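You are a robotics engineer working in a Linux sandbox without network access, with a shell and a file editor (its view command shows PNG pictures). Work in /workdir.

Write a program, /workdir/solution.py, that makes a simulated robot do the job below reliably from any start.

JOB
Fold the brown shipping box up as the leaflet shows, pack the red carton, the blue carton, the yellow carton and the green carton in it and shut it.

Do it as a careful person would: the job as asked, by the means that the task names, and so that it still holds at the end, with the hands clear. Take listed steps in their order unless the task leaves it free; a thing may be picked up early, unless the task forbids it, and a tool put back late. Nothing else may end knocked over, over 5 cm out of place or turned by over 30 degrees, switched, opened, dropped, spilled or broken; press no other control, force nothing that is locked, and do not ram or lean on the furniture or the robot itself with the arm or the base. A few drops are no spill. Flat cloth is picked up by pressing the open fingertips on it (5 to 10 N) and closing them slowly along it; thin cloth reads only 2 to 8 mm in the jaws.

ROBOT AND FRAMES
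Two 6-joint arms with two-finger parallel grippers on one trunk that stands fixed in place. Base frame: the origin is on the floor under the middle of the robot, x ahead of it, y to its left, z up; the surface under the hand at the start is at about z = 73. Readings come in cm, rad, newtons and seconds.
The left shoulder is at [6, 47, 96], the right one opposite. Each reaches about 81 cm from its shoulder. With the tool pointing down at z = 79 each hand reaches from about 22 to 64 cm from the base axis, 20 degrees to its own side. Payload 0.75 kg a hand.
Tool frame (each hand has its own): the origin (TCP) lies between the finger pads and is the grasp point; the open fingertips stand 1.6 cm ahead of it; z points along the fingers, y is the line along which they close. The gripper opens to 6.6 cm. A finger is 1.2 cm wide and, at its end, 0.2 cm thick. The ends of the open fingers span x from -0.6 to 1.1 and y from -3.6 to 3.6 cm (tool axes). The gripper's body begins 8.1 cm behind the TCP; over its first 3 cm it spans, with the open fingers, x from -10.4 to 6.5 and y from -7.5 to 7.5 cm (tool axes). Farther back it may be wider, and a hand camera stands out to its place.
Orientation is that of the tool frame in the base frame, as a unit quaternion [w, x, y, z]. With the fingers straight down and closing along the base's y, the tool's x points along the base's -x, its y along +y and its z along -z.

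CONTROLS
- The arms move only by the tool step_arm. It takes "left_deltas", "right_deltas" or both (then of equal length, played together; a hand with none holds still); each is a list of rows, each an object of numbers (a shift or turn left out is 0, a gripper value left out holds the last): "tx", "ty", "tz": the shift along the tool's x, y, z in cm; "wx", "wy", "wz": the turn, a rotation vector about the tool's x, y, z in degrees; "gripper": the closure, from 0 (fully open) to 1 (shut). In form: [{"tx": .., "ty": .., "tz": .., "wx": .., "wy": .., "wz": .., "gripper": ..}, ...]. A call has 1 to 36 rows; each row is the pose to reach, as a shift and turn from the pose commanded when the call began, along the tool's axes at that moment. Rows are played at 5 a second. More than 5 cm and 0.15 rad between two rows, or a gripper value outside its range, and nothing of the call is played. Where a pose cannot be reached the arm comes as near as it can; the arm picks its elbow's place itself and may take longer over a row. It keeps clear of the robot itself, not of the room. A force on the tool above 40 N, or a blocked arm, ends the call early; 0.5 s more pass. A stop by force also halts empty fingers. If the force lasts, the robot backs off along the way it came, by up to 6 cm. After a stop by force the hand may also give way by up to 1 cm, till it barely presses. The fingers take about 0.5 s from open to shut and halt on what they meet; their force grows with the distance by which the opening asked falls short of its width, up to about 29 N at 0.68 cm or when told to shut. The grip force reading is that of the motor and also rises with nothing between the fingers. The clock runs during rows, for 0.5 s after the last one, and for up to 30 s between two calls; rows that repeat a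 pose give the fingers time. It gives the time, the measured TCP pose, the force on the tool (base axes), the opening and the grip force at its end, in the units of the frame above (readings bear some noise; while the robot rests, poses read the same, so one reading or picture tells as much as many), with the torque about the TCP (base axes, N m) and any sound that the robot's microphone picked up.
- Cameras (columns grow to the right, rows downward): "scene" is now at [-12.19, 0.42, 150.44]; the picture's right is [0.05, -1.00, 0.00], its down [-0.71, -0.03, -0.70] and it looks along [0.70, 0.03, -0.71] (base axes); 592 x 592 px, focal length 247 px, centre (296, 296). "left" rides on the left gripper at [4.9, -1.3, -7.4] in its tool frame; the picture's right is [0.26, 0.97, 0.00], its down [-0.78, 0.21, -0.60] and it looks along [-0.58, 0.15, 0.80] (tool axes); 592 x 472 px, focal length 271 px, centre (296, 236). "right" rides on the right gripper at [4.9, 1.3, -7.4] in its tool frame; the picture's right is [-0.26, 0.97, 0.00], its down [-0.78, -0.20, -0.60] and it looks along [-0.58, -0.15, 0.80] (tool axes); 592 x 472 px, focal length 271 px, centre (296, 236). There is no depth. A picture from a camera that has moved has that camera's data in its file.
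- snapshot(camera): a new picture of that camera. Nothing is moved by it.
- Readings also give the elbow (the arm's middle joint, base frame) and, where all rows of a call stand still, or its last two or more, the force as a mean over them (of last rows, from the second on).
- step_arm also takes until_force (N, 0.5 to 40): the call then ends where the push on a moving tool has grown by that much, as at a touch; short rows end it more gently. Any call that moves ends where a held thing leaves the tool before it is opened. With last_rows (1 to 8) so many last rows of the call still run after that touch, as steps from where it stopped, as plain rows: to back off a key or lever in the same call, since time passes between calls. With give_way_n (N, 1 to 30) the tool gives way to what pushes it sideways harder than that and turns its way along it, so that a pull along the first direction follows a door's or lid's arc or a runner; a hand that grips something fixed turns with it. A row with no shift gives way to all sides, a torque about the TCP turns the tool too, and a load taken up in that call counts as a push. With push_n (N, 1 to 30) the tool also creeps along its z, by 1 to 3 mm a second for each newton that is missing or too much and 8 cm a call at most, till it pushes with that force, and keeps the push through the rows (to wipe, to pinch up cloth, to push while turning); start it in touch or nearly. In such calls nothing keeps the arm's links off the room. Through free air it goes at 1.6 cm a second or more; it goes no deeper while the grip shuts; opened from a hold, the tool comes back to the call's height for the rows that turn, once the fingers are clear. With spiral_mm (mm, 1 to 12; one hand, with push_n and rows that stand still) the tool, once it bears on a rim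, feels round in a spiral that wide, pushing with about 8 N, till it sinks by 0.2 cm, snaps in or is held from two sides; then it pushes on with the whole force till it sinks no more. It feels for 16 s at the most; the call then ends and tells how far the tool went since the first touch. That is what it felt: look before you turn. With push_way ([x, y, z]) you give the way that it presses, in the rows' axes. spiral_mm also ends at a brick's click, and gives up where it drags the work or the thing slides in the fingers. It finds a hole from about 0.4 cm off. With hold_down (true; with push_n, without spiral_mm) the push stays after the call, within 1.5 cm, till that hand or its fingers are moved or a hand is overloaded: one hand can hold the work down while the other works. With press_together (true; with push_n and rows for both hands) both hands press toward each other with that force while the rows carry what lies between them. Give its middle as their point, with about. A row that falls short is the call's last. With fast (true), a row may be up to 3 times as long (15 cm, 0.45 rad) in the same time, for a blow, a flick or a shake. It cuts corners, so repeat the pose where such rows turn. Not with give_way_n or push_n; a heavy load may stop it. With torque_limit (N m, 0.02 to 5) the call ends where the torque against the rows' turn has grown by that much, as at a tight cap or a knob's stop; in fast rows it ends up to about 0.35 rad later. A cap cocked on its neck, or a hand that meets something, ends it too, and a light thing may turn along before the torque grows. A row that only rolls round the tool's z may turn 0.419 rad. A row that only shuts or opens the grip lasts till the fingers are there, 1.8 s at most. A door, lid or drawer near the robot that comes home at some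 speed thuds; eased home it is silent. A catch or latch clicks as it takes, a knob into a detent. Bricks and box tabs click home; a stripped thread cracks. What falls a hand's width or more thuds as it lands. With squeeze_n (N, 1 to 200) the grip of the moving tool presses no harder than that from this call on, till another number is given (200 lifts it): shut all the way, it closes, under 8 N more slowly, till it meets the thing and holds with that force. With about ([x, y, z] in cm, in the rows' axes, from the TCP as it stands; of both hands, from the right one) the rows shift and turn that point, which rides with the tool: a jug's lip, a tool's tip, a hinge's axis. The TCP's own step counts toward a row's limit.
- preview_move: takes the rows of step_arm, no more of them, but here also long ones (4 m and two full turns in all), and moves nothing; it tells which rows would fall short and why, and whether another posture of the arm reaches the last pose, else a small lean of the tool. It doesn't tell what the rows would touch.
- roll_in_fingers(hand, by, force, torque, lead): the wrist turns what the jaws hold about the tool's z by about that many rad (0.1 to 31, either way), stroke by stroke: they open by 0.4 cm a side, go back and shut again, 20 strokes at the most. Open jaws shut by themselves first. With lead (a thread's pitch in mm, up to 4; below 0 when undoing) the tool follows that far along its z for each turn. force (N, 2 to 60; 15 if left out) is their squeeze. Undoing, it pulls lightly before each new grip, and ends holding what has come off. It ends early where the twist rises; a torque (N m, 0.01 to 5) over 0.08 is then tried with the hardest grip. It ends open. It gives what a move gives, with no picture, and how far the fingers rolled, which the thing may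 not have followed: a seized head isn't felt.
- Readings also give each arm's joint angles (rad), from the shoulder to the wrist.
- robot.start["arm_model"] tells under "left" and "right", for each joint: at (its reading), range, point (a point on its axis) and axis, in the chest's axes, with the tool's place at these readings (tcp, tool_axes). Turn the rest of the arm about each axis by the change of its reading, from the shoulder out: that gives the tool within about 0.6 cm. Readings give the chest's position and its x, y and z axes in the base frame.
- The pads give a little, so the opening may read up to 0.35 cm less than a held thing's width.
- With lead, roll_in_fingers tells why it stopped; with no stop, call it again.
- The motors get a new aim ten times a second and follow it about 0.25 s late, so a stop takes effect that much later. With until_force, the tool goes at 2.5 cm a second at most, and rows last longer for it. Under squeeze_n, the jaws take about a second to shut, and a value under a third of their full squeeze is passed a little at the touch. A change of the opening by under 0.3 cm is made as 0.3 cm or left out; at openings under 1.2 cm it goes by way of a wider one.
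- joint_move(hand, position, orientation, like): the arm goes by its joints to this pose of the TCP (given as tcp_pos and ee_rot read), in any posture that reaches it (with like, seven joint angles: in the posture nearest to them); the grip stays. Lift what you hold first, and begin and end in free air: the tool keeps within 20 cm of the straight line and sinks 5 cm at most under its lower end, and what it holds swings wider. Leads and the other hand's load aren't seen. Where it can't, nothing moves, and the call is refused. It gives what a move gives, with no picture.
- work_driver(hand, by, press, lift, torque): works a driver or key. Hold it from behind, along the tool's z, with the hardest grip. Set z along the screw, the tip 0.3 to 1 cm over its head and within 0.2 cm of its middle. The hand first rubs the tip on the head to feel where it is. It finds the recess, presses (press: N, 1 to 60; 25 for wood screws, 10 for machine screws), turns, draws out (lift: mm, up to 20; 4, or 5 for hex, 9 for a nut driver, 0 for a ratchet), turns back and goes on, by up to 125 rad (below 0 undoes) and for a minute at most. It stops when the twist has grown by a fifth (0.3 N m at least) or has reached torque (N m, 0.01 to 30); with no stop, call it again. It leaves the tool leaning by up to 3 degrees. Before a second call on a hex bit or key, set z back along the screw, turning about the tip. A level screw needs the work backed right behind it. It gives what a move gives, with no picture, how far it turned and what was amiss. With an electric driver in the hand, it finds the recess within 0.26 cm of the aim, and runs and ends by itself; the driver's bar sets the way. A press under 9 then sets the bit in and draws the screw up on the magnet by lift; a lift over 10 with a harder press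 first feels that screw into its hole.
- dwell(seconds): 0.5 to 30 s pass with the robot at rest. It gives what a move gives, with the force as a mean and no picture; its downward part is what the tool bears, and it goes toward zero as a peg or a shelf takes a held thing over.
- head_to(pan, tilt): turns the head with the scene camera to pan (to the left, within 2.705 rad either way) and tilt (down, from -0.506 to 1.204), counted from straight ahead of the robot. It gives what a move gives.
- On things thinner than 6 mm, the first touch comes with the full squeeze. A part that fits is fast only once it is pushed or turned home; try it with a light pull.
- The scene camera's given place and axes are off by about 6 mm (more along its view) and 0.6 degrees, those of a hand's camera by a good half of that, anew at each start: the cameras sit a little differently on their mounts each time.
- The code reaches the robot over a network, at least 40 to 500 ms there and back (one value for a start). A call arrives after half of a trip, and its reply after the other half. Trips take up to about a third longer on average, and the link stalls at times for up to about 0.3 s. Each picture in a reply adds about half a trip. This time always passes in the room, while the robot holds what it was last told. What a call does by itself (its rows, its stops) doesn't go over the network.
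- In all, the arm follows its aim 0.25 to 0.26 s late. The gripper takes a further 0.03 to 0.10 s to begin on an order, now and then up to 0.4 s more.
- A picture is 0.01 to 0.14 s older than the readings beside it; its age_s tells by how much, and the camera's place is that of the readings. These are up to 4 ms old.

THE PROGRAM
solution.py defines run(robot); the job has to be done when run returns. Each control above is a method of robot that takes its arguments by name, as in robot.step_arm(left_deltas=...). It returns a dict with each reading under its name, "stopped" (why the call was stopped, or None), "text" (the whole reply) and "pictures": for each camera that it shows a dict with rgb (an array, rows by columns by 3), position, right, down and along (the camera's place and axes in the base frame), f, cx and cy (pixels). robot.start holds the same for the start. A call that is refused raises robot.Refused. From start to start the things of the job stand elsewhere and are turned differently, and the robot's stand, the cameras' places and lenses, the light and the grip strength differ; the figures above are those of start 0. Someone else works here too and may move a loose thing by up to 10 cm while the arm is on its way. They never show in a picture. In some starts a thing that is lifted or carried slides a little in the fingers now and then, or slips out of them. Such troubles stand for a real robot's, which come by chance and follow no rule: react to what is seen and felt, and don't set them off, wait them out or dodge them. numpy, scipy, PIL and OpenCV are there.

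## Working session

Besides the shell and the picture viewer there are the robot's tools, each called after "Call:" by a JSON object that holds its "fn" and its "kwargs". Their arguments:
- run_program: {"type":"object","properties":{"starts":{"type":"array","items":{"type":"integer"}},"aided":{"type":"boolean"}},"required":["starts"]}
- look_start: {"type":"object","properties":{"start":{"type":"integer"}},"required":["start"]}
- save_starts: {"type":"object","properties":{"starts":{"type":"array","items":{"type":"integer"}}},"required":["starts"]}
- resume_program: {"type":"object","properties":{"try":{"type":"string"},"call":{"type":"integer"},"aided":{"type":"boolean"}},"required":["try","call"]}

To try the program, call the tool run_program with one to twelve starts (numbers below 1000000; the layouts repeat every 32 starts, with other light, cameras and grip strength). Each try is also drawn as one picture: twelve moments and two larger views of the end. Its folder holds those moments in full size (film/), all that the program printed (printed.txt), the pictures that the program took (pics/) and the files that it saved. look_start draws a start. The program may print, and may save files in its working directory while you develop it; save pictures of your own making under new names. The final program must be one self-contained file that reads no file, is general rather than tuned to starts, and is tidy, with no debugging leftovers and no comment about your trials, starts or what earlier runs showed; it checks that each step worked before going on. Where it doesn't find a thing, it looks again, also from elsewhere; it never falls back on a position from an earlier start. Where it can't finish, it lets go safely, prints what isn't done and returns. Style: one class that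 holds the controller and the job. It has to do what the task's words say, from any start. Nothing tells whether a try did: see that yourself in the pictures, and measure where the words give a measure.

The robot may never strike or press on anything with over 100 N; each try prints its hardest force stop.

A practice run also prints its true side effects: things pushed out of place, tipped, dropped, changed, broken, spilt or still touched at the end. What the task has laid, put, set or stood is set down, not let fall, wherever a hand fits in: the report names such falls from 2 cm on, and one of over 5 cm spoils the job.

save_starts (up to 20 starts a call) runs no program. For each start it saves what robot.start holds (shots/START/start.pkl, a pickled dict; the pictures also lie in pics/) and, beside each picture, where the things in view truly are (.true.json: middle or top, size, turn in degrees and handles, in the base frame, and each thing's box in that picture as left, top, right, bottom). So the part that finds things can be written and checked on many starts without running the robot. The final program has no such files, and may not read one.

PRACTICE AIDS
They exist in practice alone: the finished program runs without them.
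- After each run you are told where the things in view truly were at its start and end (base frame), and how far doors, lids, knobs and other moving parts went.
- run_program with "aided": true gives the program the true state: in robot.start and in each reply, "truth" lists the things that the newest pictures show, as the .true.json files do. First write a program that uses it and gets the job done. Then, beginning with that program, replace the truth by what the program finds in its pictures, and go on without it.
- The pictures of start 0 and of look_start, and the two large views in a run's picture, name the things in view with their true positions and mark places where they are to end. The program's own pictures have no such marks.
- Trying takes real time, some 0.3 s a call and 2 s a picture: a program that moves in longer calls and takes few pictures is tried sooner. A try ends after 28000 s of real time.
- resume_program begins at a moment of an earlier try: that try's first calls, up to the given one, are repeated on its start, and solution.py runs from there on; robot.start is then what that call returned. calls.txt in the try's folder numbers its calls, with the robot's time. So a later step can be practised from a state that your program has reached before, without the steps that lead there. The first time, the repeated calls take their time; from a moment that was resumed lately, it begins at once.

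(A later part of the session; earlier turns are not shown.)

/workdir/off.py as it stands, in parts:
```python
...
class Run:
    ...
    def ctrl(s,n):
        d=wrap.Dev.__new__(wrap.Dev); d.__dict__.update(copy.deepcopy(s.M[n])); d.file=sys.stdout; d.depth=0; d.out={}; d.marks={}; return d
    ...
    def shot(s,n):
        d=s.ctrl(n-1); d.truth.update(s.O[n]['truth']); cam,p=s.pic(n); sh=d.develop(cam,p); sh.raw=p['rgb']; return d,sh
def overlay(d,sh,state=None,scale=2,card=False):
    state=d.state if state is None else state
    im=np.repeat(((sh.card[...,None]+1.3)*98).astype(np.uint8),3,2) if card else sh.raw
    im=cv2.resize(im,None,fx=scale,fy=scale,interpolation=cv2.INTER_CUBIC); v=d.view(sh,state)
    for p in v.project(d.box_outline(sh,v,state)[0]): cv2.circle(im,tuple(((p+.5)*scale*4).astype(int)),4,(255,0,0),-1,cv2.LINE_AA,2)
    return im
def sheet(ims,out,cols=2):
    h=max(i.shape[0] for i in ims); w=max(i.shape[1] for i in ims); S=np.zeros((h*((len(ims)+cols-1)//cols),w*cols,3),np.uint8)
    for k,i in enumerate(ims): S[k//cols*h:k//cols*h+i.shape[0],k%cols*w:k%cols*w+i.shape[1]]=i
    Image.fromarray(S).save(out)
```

```bash
cd /workdir && cat src/5fold.py
```

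```text
    # Steps that are checked and repeated

    def until(self, aim, done, step, *creases, tries=4):
        """Repeats a step until its aim is seen to be reached; after trouble, lets go and looks again first."""
        upset = False
        for tries_left in range(tries, -1, -1):
            try:
                if upset:
                    self.recover(*creases)
                upset = False
                if done():
                    return
                if tries_left:
                    step()
            except RuntimeError as trouble:
                print(f"{aim}: {trouble}")
                upset = True
        raise RuntimeError(f"{aim} did not succeed")

    def recover(self, *creases):
        self.let_go(*HANDS)
        self.observe("scene", span=16)
        self.survey(self.fore, *creases, y=4)
        self.park(self.fore)

    def release(self, hand):
        """Takes the load off a hand, opens it and draws it back."""
        pose = pressed(self.aimed(hand), 0)
        self.holding.pop(hand, None)
        if pose.tip[2] < 7 or pose.gap < 4:
            unloaded, pose = pose, pose._replace(gap=max(4, pose.gap))
            self.go(hand, unloaded, pose, pose, squeeze_n=200)
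            ways = [[pose, moved(pose, 6 * unit(Z - share * pose.tool[:, 2]))] for share in (1, 0, 5)]
            self.go(hand, max(ways, key=lambda way: min(0, self.room(hand, way)))[1])

    def let_go(self, *hands):
        for hand in hands:
            self.release(hand)
        for hand in hands:
            self.park(hand)

    # Holding and moving the box

    def hold_down(self, hand, y, gap):
        """Presses the box onto the table with two spaced fingertips."""
        def way(style):
            pose = posed(np.array([0, y, CARD]), -Z, self.own_side(hand), style, gap)
            return [moved(pose, 8 * Z), moved(pose, 0.3 * Z), pose, pressed(pose, 20)]

        if self.holding.get(hand) != y:
            self.let_go(*HANDS)
            self.go(hand, *way(self.approach(hand, way, styles(38, 44, 30, 22, flips=(1,)), 0.12)), step=1.2)
            self.holding[hand] = y

    def grip_wall(self, hand, point, side, leans, further):
        """Takes a standing wall by its faces, in a way that leaves room for what further(grip) then does."""
        def way(style):
            pose = posed(point + 2 * Z, -Z, side, style, 4)
            return [moved(pose, 6 * Z), pose, *further(pose)]

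        hover, pose = way(self.approach(hand, way, styles(*leans), 0.14))[:2]
        self.go(hand, hover, pose)
        self.go(hand, pose._replace(gap=0))

    def grip_near_wall(self, y, further):
        """The jaws come in off centre: a push from outside slides the box, one from inside would unfold the wall."""
        self.grip_wall(self.rear, np.array([HALF_LENGTH - 0.3, y, CARD / 2]), Y, WALL_LEANS, further)

    def hold_front(self, spot):
        """Has the fore hand hold the box down by its rolled front wall, at this spot."""
        if self.holding.get(self.fore) != "front":
            self.let_go(*HANDS)
            self.grip_wall(self.fore, -7.8 * Y, X, (0, 10, -10, 20), lambda grip: [self.carried(grip, spot)])
            self.go(self.fore, pressed(self.aimed(self.fore), 12))
            self.holding[self.fore] = "front"
        if not self.is_at(spot):
            self.slide(self.fore, spot)

    def is_at(self, spot, slack=0.9):
        x, y, yaw = self.state[PLACE] - spot
        return np.hypot(x, y) < slack and abs(yaw) < 3 * slack

    def carried(self, pose, spot):
        return self.to_box(self.to_base(pose, spot))

    def slide(self, hand, spot):
        """Moves the box, which the hand grips, over the table."""
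        start = self.aimed(hand)
        goal = self.carried(start, spot)
        self.go(hand, pressed(start, 0), moved(pressed(goal, 0), 0.1 * Z), goal, step=1, swing=0.04)
        self.state[PLACE] = spot
        self.loosen(PLACE, (0.4, 0.4, 1.5))

    def drag(self, spot):
        """Moves the flat blank with the fingertips of both hands; they slip, so they go farther than it has to."""
        def way(hand, option):
            point, lean = option
            start = posed(np.array([*point, CARD]), -Z, self.own_side(hand), (lean, 1), 1.5)
            end = self.carried(start, self.state[PLACE] + gain * (spot - self.state[PLACE]))
            return [moved(start, 6 * Z), moved(start, 0.5 * Z), start, pressed(start, 15),
                    pressed(end, 15), end, moved(end, 5 * Z)]

        ends = [Pose(y * Y, np.eye(3)) for y in (-9, 20)]
        gain = min(1.35, 12 / max(np.linalg.norm(self.carried(end, spot).tip - end.tip) for end in ends))
        options = {hand: [((x, y), lean) for lean in (12, 28) for y in ys for x in (0, 6, -6)]
                   for hand, ys in ((self.fore, (-9, -15)), (self.rear, (20, 26, 13)))}
        chosen = {hand: self.approach(hand, partial(way, hand), options[hand], 0.1) for hand in options}
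        ways = {hand: way(hand, option) for hand, option in chosen.items()}
        self.move({hand: poses[:4] for hand, poses in ways.items()}, step=1.2)
        self.move({hand: poses[4:] for hand, poses in ways.items()}, step=0.8)
        self.state[PLACE] += gain / 1.35 * (spot - self.state[PLACE])
        self.loosen(PLACE, (2, 2, 6))
        self.let_go(*HANDS)
        self.observe("scene")

    def carry(self, spot):
        self.grip_near_wall(3, lambda grip: [self.carried(grip, spot), moved(self.carried(grip, spot), 6 * Z)])
        self.slide(self.rear, spot)
        self.let_go(self.rear)

    def bring(self, spot, slack=0.9):
        """Moves the box to a spot, by whatever it offers to hold on to."""
        def step():
            self.let_go(*HANDS)
            if self.locked:
                self.hold_front(spot)
                self.let_go(self.fore)
            elif self.angle("near wall") > 65:
                self.carry(spot)
            else:
                self.drag(spot)
            self.survey(self.fore, y=4)

        self.until("moving the box", lambda: self.is_at(spot, slack), step, tries=7)

    # The side walls

    @staticmethod
    def bite_path(length, start, top, most):
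        """How the jaws fold a panel while the inner fingertip pins the card.

        Gives that fingertip's distance from the crease, and (panel's angle, jaws' tilt, gap) along the
        way. The outer pad first sticks to the panel's edge, then lets it slide as the jaws close.
        """
        c, s = cos_sin(start)
        pin, stuck_at = min(5.2, 5.9 - length * c - CARD / 2 * s), length * s - 0.25

        def jaws(angle):
            c, s = cos_sin(angle)
            edge = np.array([length * c + CARD / 2 * s + pin, length * s - CARD / 2 * (c + 1)])
            stuck = bearing(*edge) - np.degrees(np.arcsin(min(1, stuck_at / np.linalg.norm(edge))))
            tilt = min(most, max(stuck, angle - 75))
            ct, st = cos_sin(tilt)
            gap = (edge @ [ct + 0.07 * st, st - 0.07 * ct] if angle - tilt < 86
                   else (CARD / 2 * (1 + c) + pin * s) / (s * ct - c * st))
            return tilt, gap, stuck

        end = start
        while end < top and (jaws(end + 1)[2] < most or end - most > 47):
            end += 1
        return pin, [(angle, *jaws(angle)[:2]) for angle in np.linspace(start, end, 9)]

    def bite(self, hand, name, along, length, top, helper=None):
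        """Folds a panel on the table further between the jaws; a helper lifts one that is still flat."""
        panel, start = PANELS[name], 12 if helper else self.angle(name)
        hinge = np.array([*panel.hinge, 0]) + along * Y

        def inner(option, pin, tilt, gap, *forces, up=0):
            return jaw(hinge, panel.out, self.own_side(hand), (option[0], 1), -pin, CARD + up, tilt, gap, *forces,
                       finger=-1)

        def way(option):
            pin, path = self.bite_path(length, start, top, option[1])
            return [inner(option, pin, path[0][1], min(JAW, path[0][2] + 1.3), up=8),
                    *(inner(option, pin + 0.6 * (tilt > 9), tilt, gap) for _, tilt, gap in path[::4])]

        leans = (30, 35, 24) if helper else (12, 6, 24, 35, 0)
        option = self.approach(hand, way, [(lean, most) for most in (42, 32) for lean in leans],
                               neighbour=helper and helper.pose)
        pin, path = self.bite_path(length, start, top, option[1])
        at, (_, tilt, gap) = partial(inner, option), path[0]
        wide = min(JAW, gap + 1.3)
        self.go(hand, at(pin, tilt, wide, up=length * cos_sin(start)[1] + 1), at(pin, tilt, wide, up=0.6), step=1.2)
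        if helper:
            leaving = helper.lift()
            hinge = hinge - 0.3 * panel.out
        self.go(hand, at(pin, tilt, wide, up=0.2), at(pin, tilt, wide, 16), step=0.5)
        poses = [at(pin, tilt, gap, np.interp(angle, (120, 145), (16, 24)), 4,
                    np.interp(angle, (50, 90, 125, 145), (0.9, 0.3, 0.3, 0.6))) for angle, tilt, gap in path]
        self.go(hand, *poses[:1] * 3, squeeze_n=9)
        if helper:
            self.go(self.other(hand), *leaving, step=1, squeeze_n=9)
        easy, (angle, tilt, gap) = sum(angle < 125 for angle, _, _ in path), path[-1]
        self.go(hand, *(pose for pose in poses[1:easy] for _ in range(2)), swing=0.025, squeeze_n=9)
        self.expect(name, 0.58 * angle - 3)
        self.go(hand, *(pose for pose in poses[easy:] + poses[-1:] for _ in range(3)), poses[-1]._replace(push=-10 * Z),
                swing=0.025, squeeze_n=20)
        self.go(hand, *(at(pin, tilt, min(JAW, gap + more), 8) for more in (0.3, 0.9, 1.8, 3)),
                at(pin, tilt - 5, JAW, 2), at(pin - 0.3, tilt / 2, JAW, up=0.5), at(pin - 0.8, 0, JAW, up=2),
                at(pin - 0.8, 0, JAW, up=7), step=0.6, squeeze_n=200)

    def pinch(self, hand, at, tilt):
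        """Lifts the edge of a flat side wall a little, and gives the way to let go of it.

        The inner fingertip pins the box's floor; at the given tilt the outer one just clears the table.
        """
        def inner(*rest, up=0):
            return at(-pin, CARD + up, *rest, finger=-1)

        pin = JAW - WALL - 0.6
        self.go(hand, inner(tilt + 3, JAW, up=2), inner(tilt + 3, JAW, up=0.3), step=1.2, squeeze_n=200)
        self.go(hand, inner(tilt + 3, JAW, 10), inner(tilt, JAW, 18), inner(tilt, JAW, 18), step=0.5)
        self.go(hand, *[inner(tilt, JAW - 0.6, 18, 4, 0.9)] * 6, squeeze_n=9)
        across = [(WALL * c + CARD / 2 * s + pin, WALL * s - 0.22) for c, s in map(cos_sin, (4, 8, 12.5))]
        self.go(hand, *(inner(bearing(*line), np.hypot(*line), 18, 4, 0.9) for line in across), swing=0.012, squeeze_n=9)
        tilt, gap = bearing(*across[-1]), self.width(hand)
        if self.reading[hand + "_finger_force"] < 3:
            raise RuntimeError("the wall's edge slipped")
        return [inner(tilt, gap + 0.4, 4), inner(tilt, JAW, up=0.5), inner(0, JAW, up=3), inner(0, JAW, up=8)]

    def start_near_wall(self, tilts):
        """The rear hand pinches the flat near wall up far enough for the fore hand to bite it."""
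        def at(style, *rest, **more):
            return jaw(np.array([HALF_LENGTH, 5.8, 0]), X, Y, style, *rest, **more)

        def way(style):
            return [at(style, WALL + 0.6, 8, 2, JAW), at(style, WALL + 0.6, 0, -3, JAW), at(style, WALL - 1, 1, 10, JAW)]

        self.bring(FLAT_SPOT, 1.3)
        self.park(self.fore)
        at = partial(at, self.approach(self.rear, way, styles(30, 35, 40, flips=(1,)), 0.14))
        helper = SimpleNamespace(pose=at(WALL, 0, 0, JAW), lift=partial(self.pinch, self.rear, at, next(tilts)))
        self.bite(self.fore, "near wall", -5.8, WALL, 140, helper)
        self.park(self.rear)

    def start_far_wall(self):
        """The fore hand holds the far wall flat while the rear hand tips the box's floor up."""
        def heaved(grip, angle):
            wrist = swung(grip, grip.tip - 2 * Z, -Y, 0.6 * angle)
            return moved(wrist, swung(moved(grip, -2 * Z), pivot, -Y, angle).tip - grip.tip + 2 * Z)

        def way(style):
            pose = posed(pivot - 2.2 * X + 0.2 * Z, -Z, -Y, style, 0)
            return [moved(pose, 8 * Z), moved(pose, 0.5 * Z), pose, pressed(pose, 18)]

        pivot = np.array([-HALF_LENGTH, -4, 0.1])
        self.bring(WALL_SPOT)
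        self.park(self.fore)
        self.grip_near_wall(5, lambda grip: [heaved(grip, 27), heaved(grip, 54)])
        hold = way(self.approach(self.fore, way, styles(25, 15, 35, flips=(1,))))
        self.go(self.fore, *hold, step=1.2)
        grip = self.aimed(self.rear)
        self.go(self.rear, *(heaved(grip, angle) for angle in (*range(6, 55, 6), 54, 54, 45, 36, 27)), step=0.8)
        self.expect("far wall", 22)
        self.move({self.fore: [hold[2], moved(hold[2], 4 * Z), hold[0]],
                   self.rear: [heaved(grip, angle) for angle in (25, 12, 0)]}, step=1)
        self.let_go(self.rear)

    def ease_wall(self, name):
        """Bends a side wall that leans inward back, as its ears would catch on the floor."""
        hand, out = self.rear if name == "near wall" else self.fore, PANELS[name].out
        hinge, side = HALF_LENGTH * out + CARD / 2 * Z, self.own_side(hand)
        self.grip_wall(hand, hinge - 0.4 * out + 3 * side, side, WALL_LEANS, lambda grip: [])
        self.go(hand, *[swung(self.aimed(hand), hinge - 0.4 * out, np.cross(Z, out), 4)] * 2, swing=0.02)
        self.expect(name, 88)
        self.let_go(hand)

    def raise_side_wall(self, name, spot, start):
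        def step():
            if self.angle(name) < 11:
                start()
            else:
                self.bring(spot, 2.5)
                self.park(self.rear)
                if self.angle(name) > 90:
                    self.ease_wall(name)
                else:
                    self.bite(self.fore, name, -5, WALL, 140 if self.angle(name) < 60 else 154)
            self.survey(self.fore, name, x=PANELS[name].hinge[0] / 3)

        self.until(f"raising the {name}", lambda: 84.5 < self.angle(name) < 91.5, step, name, tries=10)

    # The ears

    def twist_ear(self, name):
        """Takes an ear by its faces from above and turns it well past square, as it springs back."""
        wall, outward = PANELS[PANELS[name].parent].out, PANELS[name].out
        hand = self.fore if "front" in name else self.rear

        def at(style, angle, gap=0, up=0, place=None):
            (c, s), (ca, sa), (cp, sp) = cos_sin(87), cos_sin(angle), cos_sin(angle if place is None else place)
            rising, inward = wall * c + Z * s, Z * c - wall * s
            point = HALF_LENGTH * wall + 7.8 * outward + (0.15 + up) * Z + 2.4 * rising + 4.4 * (outward * cp + inward * sp)
            return posed(point, -rising, outward * ca + inward * sa, style, gap)

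        def way(style):
            place = self.angle(name)
            start = max(place, -5)
            return [at(style, start, 4, 5, place), at(style, start, 4, 0, place), at(style, start, 2, 0, place),
                    *(at(style, angle) for angle in (*np.linspace(start, 154, 12), 154, 154, 138, 122, 106, 90)),
                    at(style, 90, 3), at(style, 90, 3, 5)]

        self.bring(WALL_SPOT if hand == self.fore else EAR_SPOT)
        self.hold_down(self.other(hand), -11.5 * outward[1], 6)
        poses = way(self.approach(hand, way, styles(0, -10, 10)))
        self.go(hand, *poses[:2])
        self.go(hand, *poses[2:4], step=0.6)
        self.expect(name, 86, 2)
        self.go(hand, *poses[4:-6])
        self.wait(5)
        self.go(hand, *poses[-6:-1])
        self.go(hand, poses[-1])
        self.survey(hand, name)

    # The front wall

    def fork_up(self, hand, hinge, length, pivot, rise, sag, top, rest):
        """Swings the free end of the blank up and back with open jaws.

        The other hand, which grips the box, first tips it about a pivot so that the end rises off the table.
        """
        holder, out = self.other(hand), np.sign(hinge[1]) * Y
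        tilt = np.degrees(rise / (abs(hinge[1] - pivot) + length))
        lift, lowest = rise - length * cos_sin(tilt)[1], np.degrees(np.arcsin(rise / length))

        def at(style, angle, up=0, away=0):
            (c, s), (ct, st) = cos_sin(angle), cos_sin(max(48, angle))
            return jaw(hinge, out, X, style, length * c - 2.6 * ct + away, up + length * s - 2.6 * st, -42, 4.6)

        def way(style):
            return [at(style, tilt, lift + 3, 3.5), at(style, tilt, lift - sag, 3.5),
                    *(at(style, angle) for angle in np.linspace(lowest, top, 5))]

        def tipped(share):
            return swung(grip, pivot * Y, np.cross(out, Z), share * tilt)

        at = partial(at, self.approach(hand, way, styles(0, 15, -15)))
        grip, back = pressed(self.aimed(holder), 0), np.linspace(1, 0, 5)
        self.move({holder: [grip, tipped(1)], hand: [at(tilt, lift + 3, 3.5), at(tilt, lift - sag, 3.5)]},
                  step=0.8, swing=0.03)
        self.go(hand, at(tilt, lift - sag), step=0.8)
        self.move({holder: [*map(tipped, back), pressed(grip, 14)],
                   hand: [at(np.degrees(np.arcsin((rise - share * lift) / length)), share * lift) for share in back]},
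                  step=0.6)
        self.go(hand, *map(at, (*np.linspace(lowest, top, 14), top)), step=1.3)
        self.wait(2)
        self.go(hand, *map(at, np.linspace(top, rest, 8)), step=1.3)
        self.go(hand, at(rest, 0.5, 1.5), at(rest, 4, 5), step=1.2)

    def crease_front(self):
        self.bring(FRONT_SPOT)
        self.let_go(*HANDS)
        self.grip_near_wall(3, lambda grip: [swung(grip, 32.2 * Y, -X, 5)])
        self.expect("front", 0, 0.5)
        self.fork_up(self.fore, np.array([3, -HALF_WIDTH, CARD / 2]), 10, 32.2, 4.5, 1.3, 92, 56)
        self.expect("front", 45)
        self.let_go(self.rear)
        self.survey(self.fore, "front", y=-4)

    def roll_front(self):
        """Stands the front wall up and rolls its inner half over the ears between the jaws.

        The inner finger raises a wall that is still straight, the outer one a wall that has sprung open again.
        """
        hand, at = self.fore, partial(jaw, np.array([0, -HALF_WIDTH, CARD / 2]), -Y, X)

        def rolling(style, dip, tilt):
            (c, s), (ct, st) = cos_sin(dip), cos_sin(min(90, dip + 90))
            x, z = 0.7 * st + 3.1 * c + CARD / 2 * s, 4.8 + 0.7 * ct - 3.1 * s + CARD / 2 * c
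            gap = 5.9 if dip < 0 else (x + np.interp(dip, (0, 25, 45), (0.85, 0.45, 0.25))) / cos_sin(tilt)[0]
            return at(style, -x, z, tilt, gap, np.interp(dip, (-90, -30, 25), (0, 6, 9)),
                      np.interp(dip, (-30, 25), (4, 0)), finger=-1)

        def way(style):
            stations = (-90, -42), (-60, -42), (-30, -38), (0, -30), (25, -20), (45, -12), (65, -4)
            angles = [cos_sin(angle) for angle in np.linspace(max(31, self.angle("front") - 12), 84, 4)]
            if self.angle("inner") < 30:
                poses = [at(style, 8.5 * c + 0.3, 8.5 * s, -42, 5.9, finger=-1) for c, s in angles]
            else:
                poses, stations = [at(style, 3.4 * c - 0.1, 3.4 * s, -42, JAW) for c, s in angles], stations[4:]
            return [moved(poses[0], -2 * Y + 2 * Z), moved(poses[0], -2 * Y), *poses,
                    *(rolling(style, *station) for station in stations)]

        def clamp(tilt, gap):
            return at(style, 0.15, 1.65, tilt, gap, squeeze=JAW)

        self.bring(FRONT_SPOT, 1.5)
        self.hold_down(self.rear, 3, 2)
        style = self.approach(hand, lambda style: way(style)[:-2], styles(0, 15))
        poses = way(style)
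        self.go(hand, *poses[:6], step=1)
        self.expect_front(52, 51, 63)
        self.clicks = 0
        self.go(hand, *poses[6:], step=0.4)
        self.go(hand, at(style, 0.15, 1.65, 4, 2.4), step=0.4)
        self.go(hand, clamp(4, 2), clamp(4, 2))
        if self.width(hand) > 1.3:
            self.go(hand, *(clamp(*pair) for pair in ((-2, 1.8), (-8, 1.5), (-14, 1.3), (-7, 1.1))), swing=0.04)
        self.go(hand, clamp(0, 1), clamp(0, 1), swing=0.04)
        if self.width(hand) < 0.55:
            self.expect_front(50, 0, 0)
            raise RuntimeError("the inner wall is not between the jaws")
        self.expect_front(90, 80, 100)
        self.let_go(self.rear)

    def expect_front(self, *angles):
        for name, angle in zip(("front", "top", "inner"), angles):
            self.expect(name, angle, 1)

    def seat_tabs(self):
        """Slides the jaws down the rolled wall, which draws its tabs into the slots so that it stays rolled."""
        grip = pressed(self.aimed(self.fore), 0)
        self.go(self.fore, grip._replace(gap=1.6))
        self.go(self.fore, grip)
        self.go(self.fore, grip, grip, *[pressed(moved(grip, -0.9 * Z), 16)] * 3, step=0.5, squeeze_n=12)
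        self.release(self.fore)

    def press_front(self):
        """Pushes the inner wall's tabs home."""
        def way(style):
            pose = posed(np.array([0, -7.7, 5.15]), -Z, -Y, style, 5)
            return [moved(pose, 5 * Z), moved(pose, 0.5 * Z), *[pressed(pose, 27)] * 3, pose, moved(pose, 4 * Z)]

        self.go(self.fore, *way(self.approach(self.fore, way, styles(0, 15))), step=0.8)

    def close_front(self):
        def step():
            if self.angle("front") < 30:
                return self.crease_front()
            if self.angle("front") > 80:
                self.hold_front(self.state[PLACE].copy())
            else:
                if self.angle("top") > 60:
                    self.expect_front(self.angle("front"), 51, 63)
                self.roll_front()
            self.seat_tabs()
            self.press_front()
            self.expect_front(90, 88, 92)
            self.survey(self.fore, "front")

        self.until("rolling the front wall", lambda: self.angle("front") > 82 and self.clicks, step, "front", tries=7)
        self.locked = (*SIDE_WALLS, *EARS, "front", "top", "inner")
        for name in self.locked:
            self.expect(name, 89.5, 0.4)
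```

```bash
cd /workdir && cat src/6lid.py; cat off.py a10.py lg.sh ed.py
```

```text
    # The lid's wings and flap

    def by_faces(self, name, along, style, angle, gap=0, aside=0, away=0, **changed):
        """Jaws astride a panel of the lid that stands at an angle, their tips close to its crease."""
        panel = PANELS[name]
        rotation, shift = panel_frames(self.angles(**changed))["lid"]
        axis, (c, s) = abs(np.cross(panel.out, Z)), cos_sin(angle)
        rising, inward = panel.out * c + Z * s, Z * c - panel.out * s
        point = [*panel.hinge, CARD / 2] + along * axis + (0.4 if gap > 4 else 0.6) * rising - (gap / 2 - aside) * inward
        pose = posed(shift + rotation @ point, -rotation @ rising, rotation @ axis, style, gap)
        return moved(pose, -away * pose.tool[:, 2])

    def slope(self):
        """The angle between the lid and the table."""
        return self.angle("back") + self.angle("lid")

    def survey_lid(self, *creases):
        self.survey(self.rear, "back", "lid", *creases, y=15)

    def lift_lid(self):
        """Creases the back wall, so that the lid stays off the table."""
        self.hold_front(LID_SPOT)
        self.survey_lid()
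        self.fork_up(self.rear, np.array([0, HALF_WIDTH, CARD / 2]), 24.05, -8.3, 6, 2, 90, 25)
        self.expect("back", 26)
        self.survey_lid()

    def fold_in_air(self, name):
        """Folds a wing or the flap of the raised lid by its faces."""
        def wing(style):
            at, start = partial(self.by_faces, name, 2.5, style), self.angle(name) + 40
            return [at(start, 4.6, 0.3, 5), at(start, 4.6, 0.3), *map(at, np.linspace(start, 133, 6)), at(133), at(108),
                    at(85), at(85, 2.5, 1.2), at(85, 2.5, 1.2, 6)]

        def flap(style):
            at, start = partial(self.by_faces, name, 0, style), self.angle(name) + 42
            return [at(start, 4.6, 0.3, 5), at(start, 4.6, 0.3), at(start),
                    *(at(*rest, back=slope, lid=0) for slope, *rest in (
                        (8, 70), (3, 100), *[(2, 141)] * 4, (15, 110), (28, 68), (28, 68, 3, 1.5), (28, 68, 3, 1.5, 6)))]

        if self.slope() < 16:
            self.lift_lid()
        self.hold_front(FOLD_SPOTS[name])
        self.survey_lid()
        way, options = (flap, styles(0, 15, 30, -15)) if name == "flap" else (wing, styles(30, 40, 20))
        poses = way(self.approach(self.rear, way, options))
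        self.go(self.rear, *poses[:2])
        self.go(self.rear, poses[2], poses[2], step=0.5)
        self.expect(name, 65)
        self.go(self.rear, *poses[3:-1], step=1.2, swing=0.08)
        self.go(self.rear, poses[-1])
        self.survey_lid(name)

    def overfold_wing(self, name):
        """Bites a wing flat onto the lid, after which it leans inward enough to pass the side wall."""
        self.hold_front(SWEEP_SPOT)
        self.survey_lid()
        self.bite(self.rear, name, 0, WING, 166)
        self.expect(name, 94, 2)
        self.expect("back", 0, 2)
        self.expect("lid", 0, 2)
        self.survey_lid(name)

    # The cartons

    def carton_grip(self, hold, place, up=0, gap=0):
        """The grip on a carton at (x, y, yaw) in the base frame; hold is (turn from its long side, lean, flip)."""
        side = about(Z, place[2] + hold[0])[:, 0]
        return self.to_box(posed(np.array([*place[:2], TABLE + 0.8 + up]), -Z, side, hold[1:], gap))

    def move_carton(self, name, goal, yaws, holds, floor=0):
        """Carries a carton as low as the card allows to (x, y) in the base frame and sets it down at one of the yaws."""
        (length, width, _), before = CARTONS[name], self.cartons[name]
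        hand, card = HANDS[int(before[1] < 0)], self.card_points() - TABLE * Z

        def height(place):
            return card[np.linalg.norm(card[:, :2] - place[:2], axis=1) < length / 2 + 4, 2].max(initial=2.4) + 0.8

        def way(option):
            (hold, yaw), start = option, self.cartons[name]
            end = np.array([*goal, start[2] + (yaw - start[2] + 180) % 360 - 180])
            at, gap = partial(self.carton_grip, hold), JAW if hold[0] else width + 2.2
            release = width + 0.9 if floor else gap
            return [at(start, 9, gap), at(start, 0, gap), at(start),
                    *(at(place, height(place)) for place in np.linspace(start, end, 3 + int(abs(end - start)[:2].sum() / 4))),
                    at(end, floor), at(end, floor, release), at(end, 9, release)]

        options = [(hold, yaw) for hold in holds for yaw in yaws]
        self.travel(hand, way(self.choose(hand, way, options, 0.15))[0])
        if not self.note_cartons(self.snap(hand), [name], 0.75) or np.linalg.norm((self.cartons[name] - before)[:2]) > 4:
            self.park(hand)
            return self.find_cartons([name])
        poses = way(self.choose(hand, way, options, 0.15))
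        self.travel(hand, poses[0])
        self.go(hand, poses[1])
        self.go(hand, poses[2], squeeze_n=16)
        for stretch in (poses[3:4], poses[4:-3], poses[-3:-2]):
            if self.width(hand) > width - 0.6:
                self.go(hand, *stretch, step=1.6)
        if self.width(hand) > width - 0.6:
            self.go(hand, poses[-2], squeeze_n=200)
            self.go(hand, poses[-1])
            if self.note_cartons(self.snap(hand), [name], 0.6):
                return self.park(hand)
        self.let_go(hand)
        self.find_cartons([name])

    def is_aside(self, place, margin=0):
        """Whether a place is out of the area that the folding needs, and in easy reach."""
        x, y = place[:2]
        return not -38 - margin < self.mirror * y < 31 + margin and np.hypot(x - 6, abs(y) - 47) < 52 - margin

    def free_place(self, name):
        """The nearest bit of bare table out of the way, within reach of the hand on a carton's side."""
        shots, here = [self.snap("scene")], self.cartons[name]
        hand, left = HANDS[int(here[1] < 0)], np.sign(here[1])
        target = self.to_box(Pose(np.array([40, 44 * left, TABLE]), np.eye(3))).tip
        self.take_view(hand, target, target + 36 * Z, (X, -X))
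        shots.append(self.snap(hand))
        self.note_cartons(shots[-1], CARTONS)
        ring = np.array([[radius * c, radius * s, 0] for radius in (2, 5, 7) for c, s in map(cos_sin, range(0, 360, 30))])

        def cost(place):
            bare = max(np.mean(self.sample(shot.card, self.view(shot, self.state).project(ring + [*place, TABLE]),
                                           np.zeros((len(ring), 2)), np.zeros(1)) < -0.4) for shot in shots)
            crowd = min(np.linalg.norm(other[:2] - place) for key, other in self.cartons.items() if key != name)
            return np.linalg.norm(place - here[:2]) + 200 * (1 - bare) + 20 * max(0, 12 - crowd)

        places = [np.array([x, y * left]) for x in range(32, 53, 2) for y in range(34, 56, 2)]
        return min((place for place in places if self.is_aside(place, 3)), key=cost)

    def make_room(self):
        def step():
            length, width, _ = CARTONS[name]
            turns = (0, 90, 18, -18, 72, 108) if length == width else (0, 18, -18, 32, -32) + (90,) * (length < 6)
            holds = [(turn, *style) for turn in turns for style in styles(0, 14, -14, 26, -26, 36, -36, 45, -45)]
            self.move_carton(name, self.free_place(name), self.cartons[name][2] + np.array([0, 50, -50]), holds)

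        self.find_cartons(CARTONS)
        for name in sorted(CARTONS, key=lambda name: -abs(self.cartons[name][1])):
            self.until(f"moving the {name} carton aside", lambda: self.is_aside(self.cartons[name]), step)

    def is_packed(self, name):
        """Whether the carton lies in the box, clear of the wings and the flap."""
        (origin, axes), (length, width, _), (x, y, yaw) = self.box_frame(), CARTONS[name], self.cartons[name]
        corners = prism(whole([(length / 2, -width / 2), (length / 2, width / 2)]), 0) @ about(Z, yaw).T
        return (abs((corners + [x, y, TABLE] - origin) @ axes)[:, :2] < (8.2, 6.2)).all()

    def pack(self):
        def step(name):
            self.observe("scene")
            self.bring(PACK_SPOT, 2)
            self.let_go(*HANDS)
            (origin, axes), (length, width, _), (x, y) = self.box_frame(), CARTONS[name], SLOTS[name]
            holds = [(turn, *style) for style in styles(0, 12, -12, 24, -24) for turn in (0, 90)[:1 + (length == width)]]
            yaws = bearing(*axes[:2, 0]) + np.arange(0, 360, 90 if length == width else 180)
            self.move_carton(name, (origin + axes @ [x, -self.mirror * y, 0])[:2], yaws, holds, CARD)

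        def all_packed():
            self.take_view(self.fore, 0 * Z, 34 * Z)
            seen = self.note_cartons(self.snap(self.fore), CARTONS, 0.6)
            self.park(self.fore)
            self.find_cartons(set(CARTONS) - seen)
            return all(map(self.is_packed, CARTONS))

        def pack_all():
            for name in CARTONS:
                self.until(f"packing the {name} carton", partial(self.is_packed, name), partial(step, name))

        self.bring(PACK_SPOT)
        self.let_go(*HANDS)
        self.until("packing the cartons", all_packed, pack_all, tries=2)

    # Shutting

    def on_lid(self, panel, y, z, **angles):
        rotation, shift = panel_frames(self.angles(**angles))[panel]
        return rotation @ [0, y, z] + shift

    def stand_lid_up(self):
        """Sweeps the lid over the box with a fingertip, which creases it, and lets it spring back upright."""
        def finger(style, back, lid, reach):
            point = self.on_lid("lid", 12.95 + reach, -0.5, back=back, lid=lid)
            under = np.array([0, -0.52, -2.04]) * (reach == LID)
            return posed(point + under, np.array([0, -0.67, -0.74]), X, style, 0)

        def sweep(style):
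            poses = [finger(style, *station) for station in (
                (10, 0, LID), (30, 0, LID), (50, 0, LID), (68, 0, LID), (80, 10, 11), (88, 20, 8), (90, 35, 7),
                (90, 48, 7), (90, 58, 7), (90, 66, 7))]
            return [moved(poses[0], 3 * Y + 6 * Z), moved(poses[0], 3 * Y + Z), *poses]

        def hold(style):
            pose = posed(np.array([0, -7.8 + 0.55, 5.1]), -Z, -Y, style, 5)
            return [moved(pose, 4 * Z - 2 * Y), moved(pose, 0.5 * Z), pose, pressed(pose, 20)]

        self.hold_front(SWEEP_SPOT)
        self.survey_lid()
        style = self.approach(self.rear, sweep, styles(0, 15, -15))
        poses, grip = sweep(style), self.aimed(self.fore)
        self.go(self.fore, pressed(grip, 0), swung(pressed(grip, 3), -8.3 * Y, X, 8), swing=0.03)
        self.go(self.rear, *poses[1:3])
        self.move({self.fore: [pressed(grip, 0), grip], self.rear: poses[3:4]}, swing=0.03)
        self.expect("back", 28, 2)
        self.let_go(self.fore)
        self.go(self.fore, *hold(self.approach(self.fore, hold, styles(45, 38, 30), 0.15)), step=1)
        self.go(self.rear, *poses[4:], step=1)
        self.expect("back", 50)
        self.expect("lid", 36)
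        self.go(self.rear, *poses[-2:5:-1], finger(style, 60, 30, 11), finger(style, 45, 25, 13), step=1.2)
        self.go(self.rear, moved(self.aimed(self.rear), 5 * Y + 2 * Z))
        self.let_go(*HANDS)
        self.gauge_lid()

    def gauge_lid(self):
        """Measures the back wall and the lid from the side."""
        self.loosen(PLACE, (0.6, 0.6, 2))
        self.observe("scene", "back", "lid", "flap")
        self.take_view(self.fore, np.array([0, 5, 6]), np.array([14, -14, 30]), (X - Y, -Y, X))
        if not self.observe(self.fore, "back", "lid", "flap"):
            raise RuntimeError("the lid is not seen")
        self.park(self.fore)

    def tuck_lid(self):
        """The fore hand takes the lid's front corner in its jaws, draws it down and tucks the flap in."""
        def corner(style, back, lid, behind, tilt, gap=JAW, down=0):
            c, s = cos_sin(tilt)
            point = self.on_lid("lid", 28.25 - behind, 0, back=back, lid=lid)
            return posed(point - (Y * c + Z * s) * gap / 2, Y * s - Z * c, X, style, gap, -down * Z)

        def tucking(style, lid, flap, reach=2.3, off=0.0):
            angles = {"back": 90, "lid": lid, "flap": flap}
            across = self.on_lid("lid", 24.25, 0, **angles) - self.on_lid("flap", 28.25 + reach, -off, **angles)
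            pose = corner(style, 90, lid, 4, bearing(*across[1:]), min(JAW, np.linalg.norm(across)))
            return pose._replace(push=max(0, flap - 71) / 12 * Y)

        def way(style):
            back, lid = self.angle("back"), self.angle("lid")
            start = moved(corner(style, back, lid, 2, 0), 1.2 * Y)
            return [moved(start, 5 * Z), start,
                    *(moved(corner(style, *station), -lead * Y) for *station, lead in (
                        (65, 42, 2.3, 0, 0), (78, 50, 2.8, 0, 0.3), (87, 58, 3.4, 3, 0.6), (90, 66, 4, 8, 0.6))),
                    tucking(style, 70, 112), tucking(style, 80, 112)]

        def backstop(style, off=0, up=0, force=0):
            return posed(np.array([0, 8.3 + 0.8 + off, 3.2 + up]), -Z, Y, style, 5, -force * Y)

        self.bring(SHUT_SPOT, 1.5)
        self.let_go(*HANDS)
        self.press_front()
        style = self.approach(self.fore, way, styles(0, 12))
        self.go(self.fore, *way(style)[:-2], step=1.2)
        self.expect("back", 86)
        self.expect("lid", 68)
        behind = partial(backstop, self.choose(self.rear, lambda style: [backstop(style, 3, 4), backstop(style)],
                                               styles(45, 55, 25), 0.15))
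        self.travel(self.rear, behind(3, 4))
        self.go(self.rear, behind(1), behind(), step=0.8)
        self.go(self.fore, tucking(style, 69, 71, 2.8, 0.3), step=0.6)
        flaps = 85, 100, 112
        self.move({self.fore: [tucking(style, 70, flap) for flap in flaps],
                   self.rear: [behind(force=(flap - 71) / 12) for flap in flaps]}, step=0.3, swing=0.04)
        self.go(self.fore, tucking(style, 75, 112), tucking(style, 80, 112), step=0.4)
        self.move({self.fore: [corner(style, 90, 80, 4, 12, JAW, 3)], self.rear: [behind()]}, step=0.5)
        self.go(self.fore, corner(style, 90, 85, 4, 6, JAW, 5), *[corner(style, 90, 90, 4, 3, JAW, 12)] * 4, step=0.5)
        self.move({self.fore: [corner(style, 90, 90, 4, 3), moved(corner(style, 90, 90, 4, 3), 6 * Z)],
                   self.rear: [behind(3, 4)]}, step=0.8)
        for name in ("back", "lid", "flap"):
            self.expect(name, 89, 3)
        self.let_go(*HANDS)
        self.wait(3)
        self.gauge_lid()

    # The job

    def fold_side_walls(self):
        self.raise_side_wall("near wall", FLAT_SPOT, partial(self.start_near_wall, cycle((-1.7, -2.3, -1.2))))
        self.raise_side_wall("far wall", WALL_SPOT, self.start_far_wall)

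    def fold_ears(self):
        for name in EARS:
            self.until(f"folding the {name}", lambda: self.angle(name) > 70, partial(self.twist_ear, name), name)

    def fold_lid_panels(self):
        for name in FOLD_SPOTS:
            self.until(f"folding the {name}", lambda: self.angle(name) > 45, partial(self.fold_in_air, name),
                       "back", "lid", name)
        for name in ("near wing", "far wing"):
            self.until(f"bending the {name} in", lambda: self.angle(name) > 85, partial(self.overfold_wing, name),
                       "back", "lid", name)

    def shut(self):
        self.until("shutting the lid", lambda: self.slope() > 174,
                   lambda: self.stand_lid_up() if self.slope() < 52 else self.tuck_lid(), "back", "lid", tries=6)

    def stages(self):
        return [("making room", self.make_room), ("raising the side walls", self.fold_side_walls),
                ("folding the ears in", self.fold_ears), ("rolling the front wall", self.close_front),
                ("folding the wings and the flap", self.fold_lid_panels), ("packing the cartons", self.pack),
                ("shutting the lid", self.shut)]

    def work(self):
        stages = self.stages()
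        try:
            self.calibrate()
            while stages:
                name, stage = stages[0]
                finished = []
                self.until(name, lambda: finished, lambda: finished.append(stage()), tries=2)
                stages.pop(0)
            print("The box is folded, packed and shut.")
        except RuntimeError as trouble:
            print(f"Stopped, as {trouble}. Not done: {', '.join(name for name, _ in stages)}.")
        for hand in HANDS:
            try:
                self.let_go(hand)
            except RuntimeError as trouble:
                print(f"The {hand} hand could not be cleared away: {trouble}.")


def run(robot):
    BoxPacker(robot).work()
import pickle,json,glob,sys,copy,os,numpy as np,cv2
from PIL import Image
from final import *
import wrap
np.set_printoptions(precision=2,suppress=True,linewidth=200)
class Run:
    def __init__(s,run):
        D=pickle.load(open(f'/workdir/runs/{run}/marks.pkl','rb')); s.M,s.O=D['marks'],D['out']
        files=[f for f in sorted(glob.glob(f'/workdir/runs/{run}/pics/*.png'),key=lambda f:int(os.path.basename(f).split('_')[0])) if not os.path.basename(f).startswith('000')]
        ns=[n for n in sorted(s.O) if s.O[n]['name']=='snapshot']
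        s.files=dict(zip(ns[::-1],files[::-1]))
    def ctrl(s,n):
        d=wrap.Dev.__new__(wrap.Dev); d.__dict__.update(copy.deepcopy(s.M[n])); d.file=sys.stdout; d.depth=0; d.out={}; d.marks={}; return d
    def pic(s,n):
        f=s.files[n]; p=json.load(open(f[:-3]+'json')); p['rgb']=np.array(Image.open(f).convert('RGB')); return s.O[n]['args']['camera'],p
    def shot(s,n):
        d=s.ctrl(n-1); d.truth.update(s.O[n]['truth']); cam,p=s.pic(n); sh=d.develop(cam,p); sh.raw=p['rgb']; return d,sh
def overlay(d,sh,state=None,scale=2,card=False):
    state=d.state if state is None else state
    im=np.repeat(((sh.card[...,None]+1.3)*98).astype(np.uint8),3,2) if card else sh.raw
    im=cv2.resize(im,None,fx=scale,fy=scale,interpolation=cv2.INTER_CUBIC); v=d.view(sh,state)
    for p in v.project(d.box_outline(sh,v,state)[0]): cv2.circle(im,tuple(((p+.5)*scale*4).astype(int)),4,(255,0,0),-1,cv2.LINE_AA,2)
    return im
def sheet(ims,out,cols=2):
    h=max(i.shape[0] for i in ims); w=max(i.shape[1] for i in ims); S=np.zeros((h*((len(ims)+cols-1)//cols),w*cols,3),np.uint8)
    for k,i in enumerate(ims): S[k//cols*h:k//cols*h+i.shape[0],k%cols*w:k%cols*w+i.shape[1]]=i
    Image.fromarray(S).save(out)
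from off import *
ims=[]
R=Run('081_start16')
for n in (467,489):
    d,sh=R.shot(n); ims+= [overlay(d,sh,scale=1.3),overlay(d,sh,scale=1.3,card=True)]
    f=BoxPacker.match_box(d,sh,d.state.copy()); print(f.support,f.conflict,d.balance)
sheet(ims,'v.png')
#!/bin/bash
# lg.sh run from to
awk -v a=$2 -v b=$3 '{if(match($0,/#[0-9]+/)) n=substr($0,RSTART+1,RLENGTH-1)+0; if(n>=a&&n<=b) print}' /workdir/runs/$1/log.txt | sed -E 's/ +/ /g; s/\[ /[/g; s/ \]/]/g' | cut -c1-${4:-170}
def sub(f,a,b):
    s=open(f).read(); assert s.count(a)==1,(f,a,s.count(a)); open(f,'w').write(s.replace(a,b))
def span(f,a,b,new):
    s=open(f).read(); i=s.index(a); j=s.index(b,i); open(f,'w').write(s[:i]+new+s[j:])
H,A,E,L,F,D=[f'/workdir/src/{n}.py' for n in ('1head','2arm','3eye','4look','5fold','6lid')]
```

```bash
cd /workdir && cat > a13.py <<'E'
from off import *
R=Run('083_start50')
ns=sorted(R.files); print(ns)
ims=[]
sc=[n for n in ns if R.O[n]['args']['camera']=='scene'][0]
for n in (sc,5):
    d,sh=R.shot(n)
    st=R.ctrl(max(R.M)).state
    d.state=st; d.mirror=R.ctrl(max(R.M)).mirror
    ims+= [overlay(d,sh,scale=1.3),overlay(d,sh,scale=1.3,card=True)]
    print(d.balance)
sheet(ims,'v.png')
E
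python3 a13.py; ./lg.sh 083_start50 0 30 150 | head -60
```

```text
[5, 6, 8, 10, 12, 14, 16, 18, 21, 23, 25, 27, 29, 31, 33, 34, 36, 38, 40, 42, 44, 46, 49, 51, 53, 55, 57, 59, 61, 62, 63, 65, 67, 69, 71, 73, 75, 78, 80, 82, 84, 86, 88, 90]
{'scene': array([0.98, 1.  , 1.02]), 'right': array([1.03, 1.  , 1.01]), 'left': array([0.99, 1.  , 1.02])}
{'scene': array([0.98, 1.  , 1.02]), 'right': array([1.03, 1.  , 1.01]), 'left': array([0.99, 1.  , 1.02])}
#1 | [43.3 4.3 187.] t0 
#2 L12 [30.07 32.95 19.06] e[0.07 -0.05 0.06] F[5. -3. -0.] w6.6/0 | [43.3 4.3 187.] t0 
#3 | [43.3 4.3 187.] t0 
#4 R12 [30.06 -33.11 18.91] e[0.06 -0.11 -0.09] F[4. 4. -1.] w6.6/0 | [43.3 4.3 187.] t0 
 -> err [-43.3 -4.3 -187.] 
 -> err [-43.3 -4.3 -187.] 
#5 snap scene | [43.3 4.3 187.] t0 
 fit scene 240/97 d[0.11 0.25 -1.36] dq0.00
#6 snap left | [43.3 4.3 187.] t0 
 fit left 95/10 d[-3.35 1.01 -1.03] dq2.97
 -> err [-1.65 1.71 3.97] 
#7 L24 [0.37 -2.05 26.02] e[0.01 0.01 0.13] F[3. -6. -2.] w6.6/0 | [43.3 4.3 187.] t0 
#8 snap left | [43.3 4.3 187.] t0 
 -> err [-1.65 1.72 3.98] 
 fit left 132/1 d[-0.16 -0.28 -3.7] dq2.38
 -> err [-1.81 1.44 0.28] 
#9 L33 [0.94 -3.35 24.25] e[-0.12 0.11 0.24] F[1. -4. -1.] w6.6/0 | [43.3 4.3 187.] t0 
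#10 snap left | [43.3 4.3 187.] t0 
 -> err [-1.82 1.47 0.29] 
 fit left 129/5 d[-0.03 -1.42 -1.59] dq2.47
 -> err [-1.86 0.05 -1.3] 
#11 L33 [0.4 -8.03 16.94] e[0.04 0.02 0.04] F[-5. 4. 0.] w6.6/0 | [43.3 4.3 187.] t0 
#12 snap left | [43.3 4.3 187.] t0 
 -> err [-1.9 0. -1.37] 
 fit left 110/0 d[5.28 3.85 6.98] dq6.97
 -> err [3.38 3.86 5.61] 
#13 L24 [1.92 -11.1 19.31] e[-0.12 0.04 0.06] F[-2. 2. -2.] w6.6/0 | [43.3 4.3 187.] t0 
#14 snap left | [43.3 4.3 187.] t0 
 -> err [3.36 3.83 5.56] 
 fit left 89/7 d[-0.82 -0.91 -1.58] dq1.28
 -> err [2.53 2.92 3.97] 
#15 L24 [-5.23 -8.29 19.21] e[-0.03 -0.07 -0.01] F[6. -3. -0.] w6.6/0 | [43.3 4.3 187.] t0 
#16 snap left | [43.3 4.3 187.] t0 
 -> err [2.53 2.92 3.96] 
 fit left 159/0 d[-0.51 -0.39 -0.76] dq0.54
 -> err [2.02 2.53 3.2] 
#17 L28 [7.08 0.08 18.37] e[0.04 0.06 0.03] F[2. -10. -1.] w6.6/0 | [43.3 4.3 187.] t0 
#18 snap left | [43.3 4.3 187.] t0 
 -> err [2.01 2.53 3.2] 
 fit left 132/18 d[-0.21 -0.08 -0.17] dq0.26
 -> err [1.81 2.45 3.02] 
#19 L10 [10.31 -28.55 18.95] e[0. -0.07 -0.05] F[-4. 3. 1.] w6.6/0 | [43.3 4.3 187.] t0 
#20 R21 [0.38 16.18 25.99] e[-0.05 0.08 0.04] F[8. 3. -2.] w6.6/0 | [43.3 4.3 187.] t0 
#21 snap right | [43.3 4.3 187.] t0 
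 -> err [1.81 2.45 3.02] 
 fit right 107/63 d[-0.26 -0.27 -0.41] dq3.09
#22 R33 [1.14 17.45 24.09] e[0.05 0.05 0.02] F[-4. -4. -0.] w6.6/0 | [43.3 4.3 187.] t0 
#23 snap right | [43.3 4.3 187.] t0 
 -> err [1.81 2.45 3.02] 
 fit right 162/45 d[-0.87 -0.89 -1.36] dq3.31
#24 R33 [0.63 22.19 16.8] e[0.2 0.1 -0.15] F[1. 0. 0.] w6.6/0 | [43.3 4.3 187.] t0 
#25 snap right | [43.3 4.3 187.] t0 
 -> err [1.81 2.45 3.02] 
 fit right 64/27 d[-0.46 -0.48 -0.73] dq2.64
#26 R24 [2.12 25.1 19.19] e[0.13 -0.03 -0.14] F[-6. -3. -1.] w6.6/0 | [43.3 4.3 187.] t0 
#27 snap right | [43.3 4.3 187.] t0 
 -> err [1.81 2.45 3.02] 
 fit right 157/20 d[-0.97 -0.99 -1.52] dq3.98
 -> err [0.84 1.45 1.51] 
#28 R24 [-5.15 22.34 19.38] e[0.01 0.07 0.09] F[11. 1. -1.] w6.6/0 | [43.3 4.3 187.] t0 
```

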